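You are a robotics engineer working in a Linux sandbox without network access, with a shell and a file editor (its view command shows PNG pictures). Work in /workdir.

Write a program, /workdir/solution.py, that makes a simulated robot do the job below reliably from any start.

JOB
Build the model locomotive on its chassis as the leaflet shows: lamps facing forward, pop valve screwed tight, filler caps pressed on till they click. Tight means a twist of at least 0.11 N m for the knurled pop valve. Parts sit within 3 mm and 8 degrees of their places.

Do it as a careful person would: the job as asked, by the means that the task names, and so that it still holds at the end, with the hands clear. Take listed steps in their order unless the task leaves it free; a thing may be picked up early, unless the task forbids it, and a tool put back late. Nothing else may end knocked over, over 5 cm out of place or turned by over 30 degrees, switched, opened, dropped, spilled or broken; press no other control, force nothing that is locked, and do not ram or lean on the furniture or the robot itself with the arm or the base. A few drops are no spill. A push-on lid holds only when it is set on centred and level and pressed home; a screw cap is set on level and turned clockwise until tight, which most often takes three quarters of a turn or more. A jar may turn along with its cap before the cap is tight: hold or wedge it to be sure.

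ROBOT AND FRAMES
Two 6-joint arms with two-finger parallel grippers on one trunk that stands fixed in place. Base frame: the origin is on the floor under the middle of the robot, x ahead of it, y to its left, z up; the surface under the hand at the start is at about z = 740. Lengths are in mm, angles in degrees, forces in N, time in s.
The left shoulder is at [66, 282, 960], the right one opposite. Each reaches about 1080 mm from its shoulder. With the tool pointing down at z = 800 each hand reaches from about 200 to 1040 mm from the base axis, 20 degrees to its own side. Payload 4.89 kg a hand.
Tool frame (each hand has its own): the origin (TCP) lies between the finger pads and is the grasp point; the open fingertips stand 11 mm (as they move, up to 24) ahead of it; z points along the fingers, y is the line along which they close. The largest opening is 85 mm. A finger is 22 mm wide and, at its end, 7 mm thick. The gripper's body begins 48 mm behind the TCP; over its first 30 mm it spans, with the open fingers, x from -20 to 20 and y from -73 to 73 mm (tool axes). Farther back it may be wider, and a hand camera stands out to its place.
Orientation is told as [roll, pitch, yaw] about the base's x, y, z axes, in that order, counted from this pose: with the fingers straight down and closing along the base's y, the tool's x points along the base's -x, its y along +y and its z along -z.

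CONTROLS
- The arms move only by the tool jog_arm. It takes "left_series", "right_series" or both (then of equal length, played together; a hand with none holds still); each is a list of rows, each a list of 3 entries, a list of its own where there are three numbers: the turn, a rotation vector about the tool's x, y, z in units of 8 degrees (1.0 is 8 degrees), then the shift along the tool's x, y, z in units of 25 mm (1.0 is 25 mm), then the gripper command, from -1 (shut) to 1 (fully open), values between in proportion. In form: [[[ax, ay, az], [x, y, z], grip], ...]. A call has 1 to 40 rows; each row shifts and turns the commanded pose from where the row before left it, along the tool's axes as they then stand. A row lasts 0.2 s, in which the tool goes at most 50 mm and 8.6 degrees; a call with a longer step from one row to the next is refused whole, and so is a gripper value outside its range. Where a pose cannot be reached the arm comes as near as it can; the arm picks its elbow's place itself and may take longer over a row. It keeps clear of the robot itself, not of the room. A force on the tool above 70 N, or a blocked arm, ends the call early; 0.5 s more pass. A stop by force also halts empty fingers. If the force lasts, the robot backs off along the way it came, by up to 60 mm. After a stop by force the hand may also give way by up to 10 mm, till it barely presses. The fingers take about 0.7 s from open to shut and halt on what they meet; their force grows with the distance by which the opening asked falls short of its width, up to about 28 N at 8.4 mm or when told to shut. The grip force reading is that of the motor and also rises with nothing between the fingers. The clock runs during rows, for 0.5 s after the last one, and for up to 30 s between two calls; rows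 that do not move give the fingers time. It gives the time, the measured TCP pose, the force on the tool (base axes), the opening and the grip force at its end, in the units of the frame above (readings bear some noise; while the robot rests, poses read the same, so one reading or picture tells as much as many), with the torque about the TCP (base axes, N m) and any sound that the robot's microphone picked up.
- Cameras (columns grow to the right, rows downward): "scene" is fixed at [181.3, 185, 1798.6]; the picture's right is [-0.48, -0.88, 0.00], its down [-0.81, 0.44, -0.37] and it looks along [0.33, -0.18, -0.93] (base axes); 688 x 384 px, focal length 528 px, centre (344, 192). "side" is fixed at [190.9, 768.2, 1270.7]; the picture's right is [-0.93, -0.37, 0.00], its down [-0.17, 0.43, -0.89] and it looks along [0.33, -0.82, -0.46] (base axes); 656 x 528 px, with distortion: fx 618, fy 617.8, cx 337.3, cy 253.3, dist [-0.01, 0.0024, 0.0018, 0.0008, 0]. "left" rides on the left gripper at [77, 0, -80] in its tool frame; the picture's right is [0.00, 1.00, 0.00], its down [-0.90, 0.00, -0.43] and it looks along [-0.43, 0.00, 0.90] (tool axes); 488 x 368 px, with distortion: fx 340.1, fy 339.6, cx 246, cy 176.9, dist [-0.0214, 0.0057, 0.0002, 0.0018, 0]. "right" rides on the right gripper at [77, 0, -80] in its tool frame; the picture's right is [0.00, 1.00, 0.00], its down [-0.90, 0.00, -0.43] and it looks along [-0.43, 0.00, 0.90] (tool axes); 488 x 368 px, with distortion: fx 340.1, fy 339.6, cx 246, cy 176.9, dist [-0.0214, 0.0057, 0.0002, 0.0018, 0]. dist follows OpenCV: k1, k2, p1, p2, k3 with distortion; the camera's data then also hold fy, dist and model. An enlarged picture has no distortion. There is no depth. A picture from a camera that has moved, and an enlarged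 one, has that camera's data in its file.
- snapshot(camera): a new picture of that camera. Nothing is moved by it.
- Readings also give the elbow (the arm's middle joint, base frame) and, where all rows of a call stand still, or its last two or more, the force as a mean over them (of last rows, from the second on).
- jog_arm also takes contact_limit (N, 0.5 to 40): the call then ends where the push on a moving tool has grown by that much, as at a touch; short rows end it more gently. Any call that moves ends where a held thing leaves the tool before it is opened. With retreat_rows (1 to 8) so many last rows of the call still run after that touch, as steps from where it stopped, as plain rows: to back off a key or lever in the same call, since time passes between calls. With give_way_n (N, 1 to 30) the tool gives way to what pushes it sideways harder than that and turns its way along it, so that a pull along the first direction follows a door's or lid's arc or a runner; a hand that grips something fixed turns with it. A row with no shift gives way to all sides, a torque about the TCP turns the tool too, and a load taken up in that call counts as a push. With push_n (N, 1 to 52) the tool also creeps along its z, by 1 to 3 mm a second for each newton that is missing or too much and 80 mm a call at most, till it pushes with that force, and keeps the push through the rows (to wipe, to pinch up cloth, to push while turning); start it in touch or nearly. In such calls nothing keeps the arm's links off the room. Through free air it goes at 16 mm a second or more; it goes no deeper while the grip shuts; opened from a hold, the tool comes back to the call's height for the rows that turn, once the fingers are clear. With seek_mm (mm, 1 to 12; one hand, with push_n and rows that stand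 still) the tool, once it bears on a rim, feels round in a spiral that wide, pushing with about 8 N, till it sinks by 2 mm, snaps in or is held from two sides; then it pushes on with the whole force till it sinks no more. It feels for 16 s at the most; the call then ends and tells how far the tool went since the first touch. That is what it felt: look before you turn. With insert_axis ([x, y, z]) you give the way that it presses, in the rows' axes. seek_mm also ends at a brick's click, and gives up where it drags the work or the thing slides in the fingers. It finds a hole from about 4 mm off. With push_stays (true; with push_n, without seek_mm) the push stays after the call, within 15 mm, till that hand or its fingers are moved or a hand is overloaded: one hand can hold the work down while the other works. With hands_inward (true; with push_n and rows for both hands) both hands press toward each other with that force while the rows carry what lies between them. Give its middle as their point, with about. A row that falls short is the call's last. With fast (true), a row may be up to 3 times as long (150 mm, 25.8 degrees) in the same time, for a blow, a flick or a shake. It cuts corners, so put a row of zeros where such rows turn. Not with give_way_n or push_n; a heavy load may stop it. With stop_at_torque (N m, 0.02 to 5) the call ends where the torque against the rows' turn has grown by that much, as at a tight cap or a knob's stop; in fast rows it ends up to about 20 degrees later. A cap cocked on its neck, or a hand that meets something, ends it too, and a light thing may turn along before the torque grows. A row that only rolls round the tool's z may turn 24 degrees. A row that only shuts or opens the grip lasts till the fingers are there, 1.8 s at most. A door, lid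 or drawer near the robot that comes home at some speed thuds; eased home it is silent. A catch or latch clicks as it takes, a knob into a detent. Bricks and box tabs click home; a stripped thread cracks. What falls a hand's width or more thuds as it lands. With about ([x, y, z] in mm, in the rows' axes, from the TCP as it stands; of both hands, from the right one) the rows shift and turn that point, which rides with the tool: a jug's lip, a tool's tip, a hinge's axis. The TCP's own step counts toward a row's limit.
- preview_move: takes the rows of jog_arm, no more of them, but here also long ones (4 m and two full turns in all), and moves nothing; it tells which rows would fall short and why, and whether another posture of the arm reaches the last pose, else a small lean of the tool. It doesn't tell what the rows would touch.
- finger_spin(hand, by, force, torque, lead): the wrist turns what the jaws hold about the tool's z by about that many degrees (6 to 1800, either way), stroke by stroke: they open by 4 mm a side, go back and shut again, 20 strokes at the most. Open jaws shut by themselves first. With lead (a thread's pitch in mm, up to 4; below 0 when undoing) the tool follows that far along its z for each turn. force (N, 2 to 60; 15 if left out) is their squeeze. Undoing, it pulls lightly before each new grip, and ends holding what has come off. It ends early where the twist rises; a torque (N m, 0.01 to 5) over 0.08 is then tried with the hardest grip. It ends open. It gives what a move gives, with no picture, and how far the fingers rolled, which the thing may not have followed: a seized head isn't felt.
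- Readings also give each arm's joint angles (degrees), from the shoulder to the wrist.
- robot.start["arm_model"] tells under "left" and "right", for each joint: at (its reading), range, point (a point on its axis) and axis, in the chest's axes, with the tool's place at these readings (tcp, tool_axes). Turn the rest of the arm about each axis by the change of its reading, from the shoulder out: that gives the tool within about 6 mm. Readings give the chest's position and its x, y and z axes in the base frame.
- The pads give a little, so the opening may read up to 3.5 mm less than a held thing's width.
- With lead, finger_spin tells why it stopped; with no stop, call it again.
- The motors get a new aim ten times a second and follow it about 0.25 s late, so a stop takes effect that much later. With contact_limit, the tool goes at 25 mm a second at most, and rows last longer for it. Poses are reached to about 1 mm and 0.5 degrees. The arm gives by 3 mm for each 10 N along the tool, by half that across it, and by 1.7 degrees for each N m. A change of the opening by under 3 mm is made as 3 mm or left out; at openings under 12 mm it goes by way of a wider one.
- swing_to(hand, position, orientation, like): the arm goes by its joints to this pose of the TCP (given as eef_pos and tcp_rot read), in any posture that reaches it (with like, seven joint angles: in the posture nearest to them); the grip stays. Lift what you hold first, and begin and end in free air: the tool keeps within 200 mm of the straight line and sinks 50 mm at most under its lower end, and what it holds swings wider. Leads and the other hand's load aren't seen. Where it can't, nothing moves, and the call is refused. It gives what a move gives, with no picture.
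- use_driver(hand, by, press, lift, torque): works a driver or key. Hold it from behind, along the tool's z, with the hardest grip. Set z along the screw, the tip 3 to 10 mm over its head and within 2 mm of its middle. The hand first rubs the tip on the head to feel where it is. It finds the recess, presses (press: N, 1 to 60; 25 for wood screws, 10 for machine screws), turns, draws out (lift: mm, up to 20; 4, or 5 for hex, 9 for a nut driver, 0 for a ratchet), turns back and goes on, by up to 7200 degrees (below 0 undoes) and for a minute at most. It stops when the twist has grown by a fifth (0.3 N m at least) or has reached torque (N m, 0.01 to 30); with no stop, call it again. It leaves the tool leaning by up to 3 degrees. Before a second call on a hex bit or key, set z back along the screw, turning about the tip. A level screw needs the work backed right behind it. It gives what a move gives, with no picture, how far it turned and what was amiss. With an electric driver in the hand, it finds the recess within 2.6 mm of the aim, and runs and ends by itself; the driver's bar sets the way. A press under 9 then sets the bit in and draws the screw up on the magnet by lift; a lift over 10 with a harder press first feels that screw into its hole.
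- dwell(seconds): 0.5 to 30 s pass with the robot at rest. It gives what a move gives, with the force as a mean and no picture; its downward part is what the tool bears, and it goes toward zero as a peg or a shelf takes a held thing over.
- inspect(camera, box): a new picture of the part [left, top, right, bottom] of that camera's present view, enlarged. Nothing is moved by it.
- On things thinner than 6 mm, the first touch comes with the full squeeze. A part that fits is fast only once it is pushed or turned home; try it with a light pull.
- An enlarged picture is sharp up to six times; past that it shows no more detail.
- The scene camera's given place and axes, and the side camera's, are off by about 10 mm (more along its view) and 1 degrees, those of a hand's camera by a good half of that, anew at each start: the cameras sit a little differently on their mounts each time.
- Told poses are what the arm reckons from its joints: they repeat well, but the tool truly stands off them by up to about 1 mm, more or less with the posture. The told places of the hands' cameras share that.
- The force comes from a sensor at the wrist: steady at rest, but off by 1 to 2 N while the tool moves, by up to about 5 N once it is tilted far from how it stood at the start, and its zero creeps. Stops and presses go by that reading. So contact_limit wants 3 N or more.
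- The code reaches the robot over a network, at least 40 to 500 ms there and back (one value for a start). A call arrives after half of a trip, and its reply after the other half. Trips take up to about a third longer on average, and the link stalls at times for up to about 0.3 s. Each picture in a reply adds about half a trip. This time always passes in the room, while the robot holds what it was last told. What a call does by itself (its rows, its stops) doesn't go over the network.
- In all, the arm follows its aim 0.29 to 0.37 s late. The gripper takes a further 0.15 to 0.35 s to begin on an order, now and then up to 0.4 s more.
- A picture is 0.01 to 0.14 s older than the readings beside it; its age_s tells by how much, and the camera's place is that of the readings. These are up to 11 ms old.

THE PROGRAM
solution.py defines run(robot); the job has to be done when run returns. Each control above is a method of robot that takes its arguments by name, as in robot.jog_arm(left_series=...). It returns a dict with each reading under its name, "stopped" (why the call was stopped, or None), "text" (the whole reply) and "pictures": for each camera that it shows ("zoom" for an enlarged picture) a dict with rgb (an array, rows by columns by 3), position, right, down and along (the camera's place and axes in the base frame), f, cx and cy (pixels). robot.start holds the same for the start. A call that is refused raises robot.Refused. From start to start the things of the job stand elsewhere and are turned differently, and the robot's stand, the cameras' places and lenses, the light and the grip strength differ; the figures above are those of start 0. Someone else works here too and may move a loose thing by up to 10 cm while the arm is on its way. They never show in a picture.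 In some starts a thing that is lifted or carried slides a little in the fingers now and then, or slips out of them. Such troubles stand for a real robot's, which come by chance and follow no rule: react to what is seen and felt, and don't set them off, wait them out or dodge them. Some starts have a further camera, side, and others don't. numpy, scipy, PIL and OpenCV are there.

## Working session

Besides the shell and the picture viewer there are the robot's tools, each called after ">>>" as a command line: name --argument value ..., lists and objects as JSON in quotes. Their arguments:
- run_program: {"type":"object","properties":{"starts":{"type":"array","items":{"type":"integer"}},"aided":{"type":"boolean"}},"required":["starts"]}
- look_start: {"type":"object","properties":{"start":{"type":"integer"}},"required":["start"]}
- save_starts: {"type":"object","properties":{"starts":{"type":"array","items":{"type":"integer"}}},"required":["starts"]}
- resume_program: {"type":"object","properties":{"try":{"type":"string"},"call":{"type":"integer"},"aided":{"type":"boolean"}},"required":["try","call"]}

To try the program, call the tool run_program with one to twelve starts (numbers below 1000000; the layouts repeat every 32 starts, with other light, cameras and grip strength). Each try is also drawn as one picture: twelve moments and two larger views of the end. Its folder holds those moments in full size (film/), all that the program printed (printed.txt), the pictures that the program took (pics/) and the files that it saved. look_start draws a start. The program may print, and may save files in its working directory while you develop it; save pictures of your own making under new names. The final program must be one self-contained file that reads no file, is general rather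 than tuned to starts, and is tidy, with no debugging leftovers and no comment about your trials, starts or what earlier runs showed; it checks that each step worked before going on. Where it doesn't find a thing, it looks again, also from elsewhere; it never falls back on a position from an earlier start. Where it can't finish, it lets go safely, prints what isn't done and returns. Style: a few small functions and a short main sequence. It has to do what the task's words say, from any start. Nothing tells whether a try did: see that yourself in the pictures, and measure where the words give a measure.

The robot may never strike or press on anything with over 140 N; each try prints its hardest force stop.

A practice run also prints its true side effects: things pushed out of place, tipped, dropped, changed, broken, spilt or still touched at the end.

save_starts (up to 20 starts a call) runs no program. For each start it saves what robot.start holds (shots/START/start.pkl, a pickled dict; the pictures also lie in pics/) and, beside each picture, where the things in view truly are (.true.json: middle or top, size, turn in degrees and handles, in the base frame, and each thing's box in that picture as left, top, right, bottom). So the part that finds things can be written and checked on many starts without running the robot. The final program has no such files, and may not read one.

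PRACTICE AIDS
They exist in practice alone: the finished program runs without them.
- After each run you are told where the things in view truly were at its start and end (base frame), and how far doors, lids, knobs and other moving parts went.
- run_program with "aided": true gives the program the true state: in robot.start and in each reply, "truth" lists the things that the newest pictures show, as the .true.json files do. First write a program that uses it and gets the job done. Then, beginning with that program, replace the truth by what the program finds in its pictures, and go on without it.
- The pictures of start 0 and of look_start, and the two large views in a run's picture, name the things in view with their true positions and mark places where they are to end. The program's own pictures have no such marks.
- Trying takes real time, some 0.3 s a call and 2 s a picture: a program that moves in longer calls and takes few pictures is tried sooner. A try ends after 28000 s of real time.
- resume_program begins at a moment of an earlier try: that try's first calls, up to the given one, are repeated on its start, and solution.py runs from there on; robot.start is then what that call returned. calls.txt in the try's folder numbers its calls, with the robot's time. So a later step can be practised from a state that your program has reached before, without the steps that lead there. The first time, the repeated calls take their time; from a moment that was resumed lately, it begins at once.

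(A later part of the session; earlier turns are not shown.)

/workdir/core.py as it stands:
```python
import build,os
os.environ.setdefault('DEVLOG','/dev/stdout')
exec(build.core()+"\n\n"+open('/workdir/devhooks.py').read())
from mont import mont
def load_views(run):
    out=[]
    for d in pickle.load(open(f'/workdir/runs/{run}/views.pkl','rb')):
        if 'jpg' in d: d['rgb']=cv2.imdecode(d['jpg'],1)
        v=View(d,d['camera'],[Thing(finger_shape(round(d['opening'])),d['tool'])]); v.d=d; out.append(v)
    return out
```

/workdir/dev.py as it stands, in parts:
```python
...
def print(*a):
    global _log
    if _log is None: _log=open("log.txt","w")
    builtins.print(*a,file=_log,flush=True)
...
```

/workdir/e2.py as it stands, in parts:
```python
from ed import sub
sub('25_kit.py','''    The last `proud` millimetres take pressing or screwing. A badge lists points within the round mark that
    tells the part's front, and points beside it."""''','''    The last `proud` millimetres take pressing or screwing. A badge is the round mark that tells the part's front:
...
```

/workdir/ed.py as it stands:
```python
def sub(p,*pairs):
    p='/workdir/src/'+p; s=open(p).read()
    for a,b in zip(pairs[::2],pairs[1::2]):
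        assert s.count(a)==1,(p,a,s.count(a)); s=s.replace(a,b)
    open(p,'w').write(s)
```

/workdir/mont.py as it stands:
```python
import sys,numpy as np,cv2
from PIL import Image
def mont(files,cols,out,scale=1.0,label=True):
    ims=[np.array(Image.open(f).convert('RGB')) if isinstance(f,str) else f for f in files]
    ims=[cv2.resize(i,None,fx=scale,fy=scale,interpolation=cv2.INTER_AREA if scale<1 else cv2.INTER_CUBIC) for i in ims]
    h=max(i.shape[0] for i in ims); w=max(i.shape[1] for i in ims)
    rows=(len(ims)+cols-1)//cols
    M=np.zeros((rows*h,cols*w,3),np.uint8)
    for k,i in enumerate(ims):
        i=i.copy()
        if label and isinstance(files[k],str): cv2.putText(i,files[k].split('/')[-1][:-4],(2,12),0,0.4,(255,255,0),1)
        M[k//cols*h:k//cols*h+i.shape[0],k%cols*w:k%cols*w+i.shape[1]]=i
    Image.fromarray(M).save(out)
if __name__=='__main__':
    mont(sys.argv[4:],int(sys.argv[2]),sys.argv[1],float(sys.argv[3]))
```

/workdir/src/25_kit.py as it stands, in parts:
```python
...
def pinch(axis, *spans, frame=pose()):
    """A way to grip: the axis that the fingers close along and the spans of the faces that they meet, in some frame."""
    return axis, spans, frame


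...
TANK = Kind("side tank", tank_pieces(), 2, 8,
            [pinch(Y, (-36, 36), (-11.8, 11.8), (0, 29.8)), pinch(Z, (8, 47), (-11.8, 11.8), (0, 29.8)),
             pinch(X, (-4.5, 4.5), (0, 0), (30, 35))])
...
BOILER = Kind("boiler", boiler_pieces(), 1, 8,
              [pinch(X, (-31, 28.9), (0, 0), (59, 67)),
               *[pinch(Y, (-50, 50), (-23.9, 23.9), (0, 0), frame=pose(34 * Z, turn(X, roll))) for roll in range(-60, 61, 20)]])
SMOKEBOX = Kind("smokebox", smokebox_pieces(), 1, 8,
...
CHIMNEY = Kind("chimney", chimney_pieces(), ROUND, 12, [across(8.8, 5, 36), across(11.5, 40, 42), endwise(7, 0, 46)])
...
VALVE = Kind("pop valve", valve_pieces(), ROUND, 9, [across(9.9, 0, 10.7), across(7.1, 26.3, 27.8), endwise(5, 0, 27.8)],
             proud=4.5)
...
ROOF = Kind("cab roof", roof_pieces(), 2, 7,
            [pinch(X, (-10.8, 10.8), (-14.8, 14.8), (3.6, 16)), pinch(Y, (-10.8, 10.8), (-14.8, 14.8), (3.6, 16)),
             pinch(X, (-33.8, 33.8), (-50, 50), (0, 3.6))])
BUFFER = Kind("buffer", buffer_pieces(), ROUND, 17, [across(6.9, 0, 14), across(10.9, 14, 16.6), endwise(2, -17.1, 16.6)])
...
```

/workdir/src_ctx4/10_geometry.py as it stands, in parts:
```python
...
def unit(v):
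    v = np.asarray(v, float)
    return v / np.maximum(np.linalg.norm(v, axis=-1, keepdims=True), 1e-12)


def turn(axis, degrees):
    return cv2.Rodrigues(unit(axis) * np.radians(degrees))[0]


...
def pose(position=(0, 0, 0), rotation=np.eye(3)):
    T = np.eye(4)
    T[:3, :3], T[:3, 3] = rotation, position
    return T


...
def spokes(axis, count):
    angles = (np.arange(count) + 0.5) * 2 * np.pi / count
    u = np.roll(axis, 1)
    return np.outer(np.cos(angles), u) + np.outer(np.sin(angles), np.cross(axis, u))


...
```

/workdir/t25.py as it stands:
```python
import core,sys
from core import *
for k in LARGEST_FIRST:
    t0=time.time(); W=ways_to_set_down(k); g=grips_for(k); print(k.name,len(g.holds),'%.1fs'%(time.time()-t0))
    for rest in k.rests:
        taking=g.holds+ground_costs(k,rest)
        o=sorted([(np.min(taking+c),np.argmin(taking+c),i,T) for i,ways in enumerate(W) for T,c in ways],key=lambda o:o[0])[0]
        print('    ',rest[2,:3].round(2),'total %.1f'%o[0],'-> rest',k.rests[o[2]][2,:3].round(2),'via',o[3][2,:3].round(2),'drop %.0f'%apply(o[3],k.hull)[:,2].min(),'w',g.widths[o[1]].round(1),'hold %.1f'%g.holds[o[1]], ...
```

View /workdir/v/a.png

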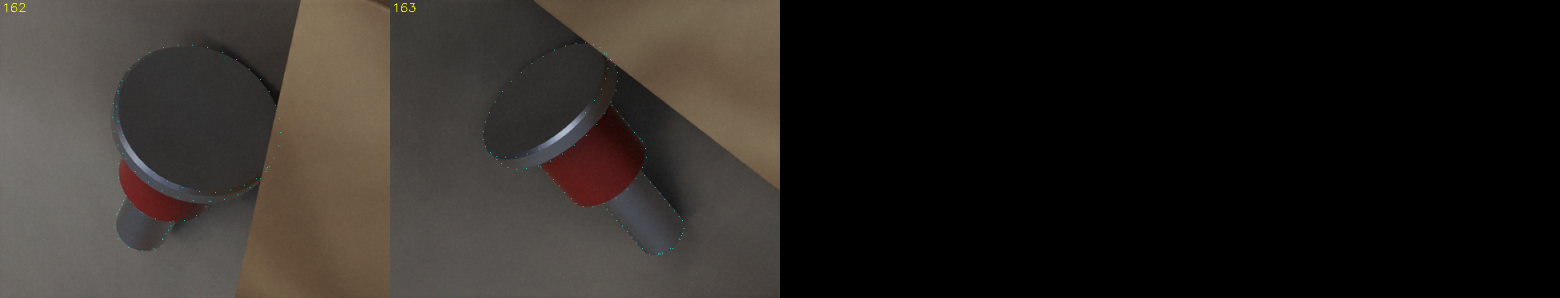

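```bash
cd /workdir; export OMP_NUM_THREADS=1 OPENBLAS_NUM_THREADS=1; cat ed.py; python3 - <<'E'
from ed import sub
sub('25_kit.py','''              [pinch(X, (-31, 28.9), (0, 0), (59, 67)),
               *[pinch(Y, (-50, 50), (-23.9, 23.9), (0, 0), frame=pose(34 * Z, turn(X, roll))) for roll in range(-60, 61, 20)]])''',
'''              [pinch(X, (-31, 28.9), (0, 0), (59, 67)), pinch(Z, (-47.8, 47.8), (0, 0), (0, 57.9)),
               *[pinch(Y, (-50, 50), (-23.9, 23.9), (0, 0), frame=pose(34 * Z, turn(X, roll)))
                 for roll in range(-60, 61, 20)]])''')
E
python3 t25.py
```

```text
def sub(p,*pairs):
    p='/workdir/src/'+p; s=open(p).read()
    for a,b in zip(pairs[::2],pairs[1::2]):
        assert s.count(a)==1,(p,a,s.count(a)); s=s.replace(a,b)
    open(p,'w').write(s)
boiler 4952 0.6s
     [0.   0.93 0.36] total 2.9 -> rest [0. 0. 1.] via [0. 0. 1.] drop 0 w 47.8 hold 1.7 leans [np.float64(29.0), np.float64(40.0)]
     [ 0.   -0.93  0.36] total 2.9 -> rest [0. 0. 1.] via [0. 0. 1.] drop 0 w 47.8 hold 1.7 leans [np.float64(29.0), np.float64(40.0)]
     [ 0.    1.   -0.07] total inf -> rest [0.   0.93 0.36] via [0.   0.93 0.36] drop 0 w 59.9 hold 3.1 leans [np.float64(4.0), np.float64(21.0)]
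     [ 0.   -1.   -0.09] total inf -> rest [0.   0.93 0.36] via [0.   0.93 0.36] drop 0 w 59.9 hold 3.1 leans [np.float64(175.0), np.float64(21.0)]
     [ 0.    0.87 -0.49] total inf -> rest [0.   0.93 0.36] via [0.   0.93 0.36] drop 0 w 59.9 hold 3.1 leans [np.float64(30.0), np.float64(21.0)]
     [0. 0. 1.] total 1.5 -> rest [0. 0. 1.] via [0. 0. 1.] drop 0 w 47.8 hold 1.5 leans [np.float64(0.0), np.float64(0.0)]
     [ 0.09  0.   -1.  ] total 6.6 -> rest [1. 0. 0.] via [1. 0. 0.] drop 0 w 47.8 hold 1.3 leans [np.float64(25.0), np.float64(60.0)]
     [-1.  0.  0.] total 2.8 -> rest [0. 0. 1.] via [0. 0. 1.] drop 0 w 47.8 hold 1.3 leans [np.float64(60.0), np.float64(30.0)]
     [1. 0. 0.] total 2.8 -> rest [0. 0. 1.] via [0. 0. 1.] drop 0 w 47.8 hold 1.3 leans [np.float64(60.0), np.float64(30.0)]
coal bunker 4404 0.5s
     [-1.  0.  0.] total 5.6 -> rest [0. 0. 1.] via [ 0.   -0.64  0.77] drop 0 w 35.0 hold 1.4 leans [np.float64(30.0), np.float64(71.0)]
     [1. 0. 0.] total inf -> rest [-1.  0.  0.] via [-1.  0.  0.] drop -0 w 7.6 hold 3.2 leans [np.float64(90.0), np.float64(90.0)]
     [0. 0. 1.] total 1.0 -> rest [0. 0. 1.] via [0. 0. 1.] drop 0 w 21.4 hold 1.0 leans [np.float64(0.0), np.float64(0.0)]
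     [ 0. -1.  0.] total 2.6 -> rest [0. 0. 1.] via [0. 0. 1.] drop 0 w 21.4 hold 1.1 leans [np.float64(60.0), np.float64(30.0)]
     [0. 1. 0.] total 2.6 -> rest [0. 0. 1.] via [0. 0. 1.] drop 0 w 21.4 hold 1.1 leans [np.float64(60.0), np.float64(30.0)]
cab front 1516 0.3s
     [ 1.    0.   -0.05] total 7.8 -> rest [0. 1. 0.] via [0. 1. 0.] drop 0 w 9.0 hold 2.0 leans [np.float64(15.0), np.float64(75.0)]
     [0. 0. 1.] total 1.0 -> rest [0. 0. 1.] via [0. 0. 1.] drop 0 w 7.6 hold 1.0 leans [np.float64(0.0), np.float64(0.0)]
     [0. 1. 0.] total 2.6 -> rest [0. 0. 1.] via [0. 0. 1.] drop 0 w 7.6 hold 0.8 leans [np.float64(60.0), np.float64(30.0)]
cab roof 1784 0.3s
     [0. 0. 1.] total 0.8 -> rest [0. 0. 1.] via [0. 0. 1.] drop 0 w 29.6 hold 0.8 leans [np.float64(0.0), np.float64(0.0)]
     [ 0.  0. -1.] total 6.5 -> rest [ 0. -1.  0.] via [ 0. -1.  0.] drop 0 w 67.6 hold 1.4 leans [np.float64(30.0), np.float64(60.0)]
     [1. 0. 0.] total 2.7 -> rest [0. 0. 1.] via [0. 0. 1.] drop 0 w 29.6 hold 1.1 leans [np.float64(60.0), np.float64(30.0)]
     [ 0. -1.  0.] total 2.6 -> rest [0. 0. 1.] via [0. 0. 1.] drop 0 w 21.6 hold 1.1 leans [np.float64(60.0), np.float64(30.0)]
side tank 3481 0.4s
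     [0. 1. 0.] total 5.7 -> rest [0. 0. 1.] via [-0.64  0.    0.77] drop 0 w 29.8 hold 1.4 leans [np.float64(30.0), np.float64(71.0)]
     [0. 0. 1.] total 0.9 -> rest [0. 0. 1.] via [0. 0. 1.] drop 0 w 23.6 hold 0.9 leans [np.float64(0.0), np.float64(0.0)]
     [-0.   0.6 -0.8] total 6.3 -> rest [1. 0. 0.] via [1. 0. 0.] drop 0 w 23.6 hold 1.2 leans [np.float64(55.0), np.float64(45.0)]
     [ 0.  0. -1.] total 5.9 -> rest [1. 0. 0.] via [1. 0. 0.] drop 0 w 23.6 hold 1.0 leans [np.float64(30.0), np.float64(60.0)]
     [1. 0. 0.] total 2.5 -> rest [0. 0. 1.] via [0. 0. 1.] drop 0 w 23.6 hold 1.0 leans [np.float64(60.0), np.float64(30.0)]
smokebox 5948 0.4s
     [-1.  0.  0.] total 2.3 -> rest [0. 0. 1.] via [0. 0. 1.] drop 0 w 54.0 hold 1.0 leans [np.float64(45.0), np.float64(45.0)]
     [1. 0. 0.] total 2.3 -> rest [0. 0. 1.] via [0. 0. 1.] drop 0 w 54.0 hold 1.0 leans [np.float64(45.0), np.float64(45.0)]
     [0.   0.92 0.39] total 1.7 -> rest [0. 0. 1.] via [0. 0. 1.] drop 0 w 39.6 hold 0.9 leans [np.float64(37.0), np.float64(30.0)]
     [ 0.   -0.92  0.39] total 1.7 -> rest [0. 0. 1.] via [0. 0. 1.] drop 0 w 39.6 hold 0.9 leans [np.float64(37.0), np.float64(30.0)]
     [ 0.    1.   -0.04] total 2.4 -> rest [0. 0. 1.] via [0. 0. 1.] drop 0 w 39.6 hold 0.9 leans [np.float64(47.0), np.float64(45.0)]
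     [-0.   -1.   -0.04] total 2.4 -> rest [0. 0. 1.] via [0. 0. 1.] drop 0 w 39.6 hold 0.9 leans [np.float64(47.0), np.float64(45.0)]
     [-0.    0.88 -0.48] total 3.3 -> rest [0. 0. 1.] via [0. 0. 1.] drop 0 w 39.6 hold 0.9 leans [np.float64(59.0), np.float64(60.0)]
     [-0.   -0.88 -0.48] total 3.3 -> rest [0. 0. 1.] via [0. 0. 1.] drop 0 w 39.6 hold 0.9 leans [np.float64(59.0), np.float64(60.0)]
     [0. 0. 1.] total 0.9 -> rest [0. 0. 1.] via [0. 0. 1.] drop 0 w 39.6 hold 0.9 leans [np.float64(0.0), np.float64(0.0)]
     [ 0.  0. -1.] total 5.1 -> rest [ 0.   -0.92  0.39] via [ 0.  -0.8 -0.6] drop 0 w 39.6 hold 0.9 leans [np.float64(30.0), np.float64(23.0)]
smokebox door 3633 1.0s
     [ 0.64  0.   -0.77] total 2.8 -> rest [0.8 0.  0.6] via [0.96 0.   0.29] drop 0 w 19.0 hold 1.1 leans [np.float64(35.0), np.float64(32.0)]
     [ 0.  0. -1.] total 4.0 -> rest [0.8 0.  0.6] via [0.96 0.   0.29] drop 0 w 19.0 hold 1.1 leans [np.float64(60.0), np.float64(47.0)]
     [0.8 0.  0.6] total 1.8 -> rest [0.8 0.  0.6] via [0.8 0.  0.6] drop 0 w 47.8 hold 1.8 leans [np.float64(7.0), np.float64(7.0)]
     [0. 0. 1.] total 2.2 -> rest [0.8 0.  0.6] via [0.8 0.  0.6] drop 0 w 13.0 hold 1.6 leans [np.float64(15.0), np.float64(38.0)]
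gas tank 2166 0.5s
     [1. 0. 0.] total 3.0 -> rest [0. 0. 1.] via [0. 0. 1.] drop 0 w 22.0 hold 1.3 leans [np.float64(30.0), np.float64(60.0)]
     [0. 0. 1.] total 0.7 -> rest [0. 0. 1.] via [0. 0. 1.] drop 0 w 22.0 hold 0.7 leans [np.float64(0.0), np.float64(0.0)]
     [ 0.  0. -1.] total 6.3 -> rest [1. 0. 0.] via [ 0.5   0.   -0.87] drop 0 w 22.0 hold 0.7 leans [np.float64(15.0), np.float64(15.0)]
dome 2486 0.5s
     [0. 0. 1.] total 1.1 -> rest [0. 0. 1.] via [0. 0. 1.] drop 0 w 28.0 hold 1.1 leans [np.float64(0.0), np.float64(0.0)]
     [1. 0. 0.] total 3.1 -> rest [0. 0. 1.] via [-0.34  0.    0.94] drop 0 w 28.0 hold 1.3 leans [np.float64(30.0), np.float64(40.0)]
chimney 2336 0.5s
     [ 1.    0.   -0.01] total 2.9 -> rest [0. 0. 1.] via [0. 0. 1.] drop 0 w 17.6 hold 1.3 leans [np.float64(31.0), np.float64(60.0)]
     [ 0.  0. -1.] total 6.7 -> rest [ 1.    0.   -0.01] via [ 1.    0.   -0.01] drop 0 w 17.6 hold 1.3 leans [np.float64(60.0), np.float64(29.0)]
     [0. 0. 1.] total 2.3 -> rest [0. 0. 1.] via [0. 0. 1.] drop 0 w 23.0 hold 2.3 leans [np.float64(0.0), np.float64(0.0)]
pop valve 3466 0.9s
     [0. 0. 1.] total 1.7 -> rest [0. 0. 1.] via [0. 0. 1.] drop 0 w 19.8 hold 1.5 leans [np.float64(0.0), np.float64(0.0)]
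     [1. 0. 0.] total 4.3 -> rest [0. 0. 1.] via [0.34 0.   0.94] drop 0 w 19.8 hold 2.0 leans [np.float64(15.0), np.float64(55.0)]
     [ 0.  0. -1.] total 8.0 -> rest [1. 0. 0.] via [ 0.77  0.   -0.64] drop 0 w 19.8 hold 1.1 leans [np.float64(30.0), np.float64(20.0)]
buffer 3228 0.9s
     [0.97 0.   0.23] total 1.8 -> rest [0.97 0.   0.23] via [0.97 0.   0.23] drop -0 w 13.8 hold 1.8 leans [np.float64(2.0), np.float64(2.0)]
     [ 0.  0. -1.] total 3.2 -> rest [0.97 0.   0.23] via [ 0.89  0.   -0.45] drop 0 w 13.8 hold 1.3 leans [np.float64(15.0), np.float64(48.0)]
     [0. 0. 1.] total 3.7 -> rest [0.97 0.   0.23] via [0.6 0.  0.8] drop 0 w 21.8 hold 2.1 leans [np.float64(15.0), np.float64(22.0)]
lamp 14212 0.7s
     [ 0. -1.  0.] total 3.4 -> rest [0. 0. 1.] via [ 0.   -0.34  0.94] drop 0 w 17.9 hold 1.5 leans [np.float64(30.0), np.float64(40.0)]
     [0. 1. 0.] total 3.4 -> rest [0. 0. 1.] via [0.   0.34 0.94] drop 0 w 17.9 hold 1.5 leans [np.float64(30.0), np.float64(40.0)]
     [1. 0. 0.] total 2.7 -> rest [0. 0. 1.] via [0. 0. 1.] drop 0 w 15.8 hold 1.1 leans [np.float64(45.0), np.float64(45.0)]
     [-1.  0.  0.] total 2.5 -> rest [0. 0. 1.] via [0. 0. 1.] drop 0 w 15.8 hold 1.2 leans [np.float64(45.0), np.float64(45.0)]
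     [0. 0. 1.] total 0.8 -> rest [0. 0. 1.] via [0. 0. 1.] drop 0 w 15.8 hold 0.8 leans [np.float64(0.0), np.float64(0.0)]
     [-0.8 -0.6  0. ] total 4.6 -> rest [0. 0. 1.] via [-0.34  0.    0.94] drop 0 w 15.8 hold 1.9 leans [np.float64(40.0), np.float64(55.0)]
     [-0.79  0.62 -0.  ] total 4.7 -> rest [0. 0. 1.] via [-0.34  0.    0.94] drop 0 w 15.8 hold 1.9 leans [np.float64(41.0), np.float64(55.0)]
     [ 0.71  0.   -0.71] total 4.7 -> rest [0. 0. 1.] via [0.34 0.   0.94] drop 0 w 15.8 hold 1.4 leans [np.float64(60.0), np.float64(55.0)]
     [ 0.  0. -1.] total 5.5 -> rest [-1.  0.  0.] via [-0.5   0.   -0.87] drop 0 w 15.8 hold 0.8 leans [np.float64(15.0), np.float64(15.0)]
filler cap 2648 0.7s
     [0. 0. 1.] total 1.7 -> rest [0. 0. 1.] via [0. 0. 1.] drop 0 w 16.0 hold 1.5 leans [np.float64(0.0), np.float64(0.0)]
     [ 0.  0. -1.] total 10.9 -> rest [1. 0. 0.] via [1. 0. 0.] drop 6 w 16.0 hold 2.1 leans [np.float64(60.0), np.float64(30.0)]
     [1. 0. 0.] total 4.8 -> rest [0. 0. 1.] via [-0.34  0.    0.94] drop 0 w 16.0 hold 2.2 leans [np.float64(60.0), np.float64(10.0)]
     [ 0.66  0.   -0.75] total 8.6 -> rest [1. 0. 0.] via [1. 0. 0.] drop 3 w 16.0 hold 1.4 leans [np.float64(19.0), np.float64(30.0)]
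```

```bash
cd /workdir; export OMP_NUM_THREADS=1 OPENBLAS_NUM_THREADS=1; python3 - <<'E'
import core
from core import *
for k in (ROOF,BOILER,CHIMNEY,VALVE,BUFFER,TANK):
    print(k.name,k.balance)
    for r in k.rests:
        up=r[2,:3]; h=lambda u:((k.balance-k.hull)@u.T).max(0)
        print('  ',up,h(up),[ (h(unit(Z+t*spokes(Z,12))@r[:3,:3]).min()-h(up)).round(2) for t in (0.05,0.1,0.2,0.3)])
E
grep -n "0.06\|0.2 \* spokes" src/25_kit.py
```

```text
cab roof [-0.    0.    3.53]
   [0. 0. 1.] 3.5349850411368857 [np.float64(2.3), np.float64(4.58), np.float64(8.98), np.float64(13.11)]
   [ 0.  0. -1.] 12.365014958863116 [np.float64(0.7), np.float64(1.36), np.float64(2.56), np.float64(3.58)]
   [1. 0. 0.] 33.8 [np.float64(0.64), np.float64(1.18), np.float64(2.01), np.float64(2.47)]
   [ 0. -1.  0.] 52.2 [np.float64(0.37), np.float64(0.62), np.float64(0.71), np.float64(0.33)]
boiler [ 0.22 -0.01 31.3 ]
   [0.   0.93 0.36] 22.910042647598313 [np.float64(0.82), np.float64(1.64), np.float64(3.22), np.float64(4.71)]
   [ 0.   -0.93  0.36] 22.931291904799757 [np.float64(0.82), np.float64(1.64), np.float64(3.22), np.float64(4.72)]
   [ 0.    1.   -0.07] 24.07755233444416 [np.float64(0.58), np.float64(1.15), np.float64(2.24), np.float64(3.25)]
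   [ 0.   -1.   -0.09] 24.137377662600677 [np.float64(0.59), np.float64(1.14), np.float64(2.23), np.float64(3.25)]
   [ 0.    0.87 -0.49] 25.457308260616827 [np.float64(0.09), np.float64(0.63), np.float64(1.71), np.float64(2.7)]
   [0. 0. 1.] 31.30475290305178 [np.float64(1.17), np.float64(2.26), np.float64(4.15), np.float64(5.66)]
   [ 0.09  0.   -1.  ] 39.16027753980855 [np.float64(0.29), np.float64(0.61), np.float64(0.91), np.float64(0.84)]
   [-1.  0.  0.] 54.58110090917271 [np.float64(1.0), np.float64(1.85), np.float64(3.12), np.float64(3.82)]
   [1. 0. 0.] 55.01889909082728 [np.float64(0.99), np.float64(1.85), np.float64(3.11), np.float64(3.8)]
chimney [-0.    0.   23.39]
   [ 1.    0.   -0.01] 11.710746559910971 [np.float64(0.21), np.float64(0.4), np.float64(0.87), np.float64(1.22)]
   [ 0.  0. -1.] 22.71441185590268 [np.float64(0.34), np.float64(0.73), np.float64(1.31), np.float64(1.66)]
   [0. 0. 1.] 23.385588144097323 [np.float64(0.57), np.float64(1.07), np.float64(1.89), np.float64(2.45)]
pop valve [-0.    0.    9.73]
   [0. 0. 1.] 9.73411393177521 [np.float64(0.48), np.float64(0.94), np.float64(1.75), np.float64(2.43)]
   [1. 0. 0.] 9.845766764145907 [np.float64(0.05), np.float64(0.07), np.float64(0.05), np.float64(0.09)]
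   [ 0.  0. -1.] 18.065886068224792 [np.float64(0.33), np.float64(0.61), np.float64(1.03), np.float64(1.26)]
buffer [-0.   -0.    5.63]
   [0.97 0.   0.23] 8.672443400229351 [np.float64(0.13), np.float64(0.24), np.float64(0.57), np.float64(0.81)]
   [ 0.  0. -1.] 10.970230979009457 [np.float64(0.53), np.float64(1.03), np.float64(1.92), np.float64(2.66)]
   [0. 0. 1.] 22.729769020990545 [np.float64(0.12), np.float64(0.18), np.float64(0.13), np.float64(-0.13)]
side tank [ 0.    0.   14.88]
   [0. 1. 0.] 11.800000000000002 [np.float64(1.32), np.float64(2.6), np.float64(5.02), np.float64(7.19)]
   [0. 0. 1.] 14.880469045517922 [np.float64(1.17), np.float64(2.29), np.float64(4.37), np.float64(6.2)]
   [-0.   0.6 -0.8] 19.014646703129497 [np.float64(0.57), np.float64(1.09), np.float64(1.96), np.float64(2.61)]
   [ 0.  0. -1.] 21.11953095448208 [np.float64(0.14), np.float64(0.23), np.float64(0.25), np.float64(0.08)]
   [1. 0. 0.] 47.8 [np.float64(0.7), np.float64(1.28), np.float64(2.06), np.float64(2.37)]
27:                if heights(unit(Z + 0.2 * spokes(Z, 12)) @ R).min() > heights(up) - 0.06:
```

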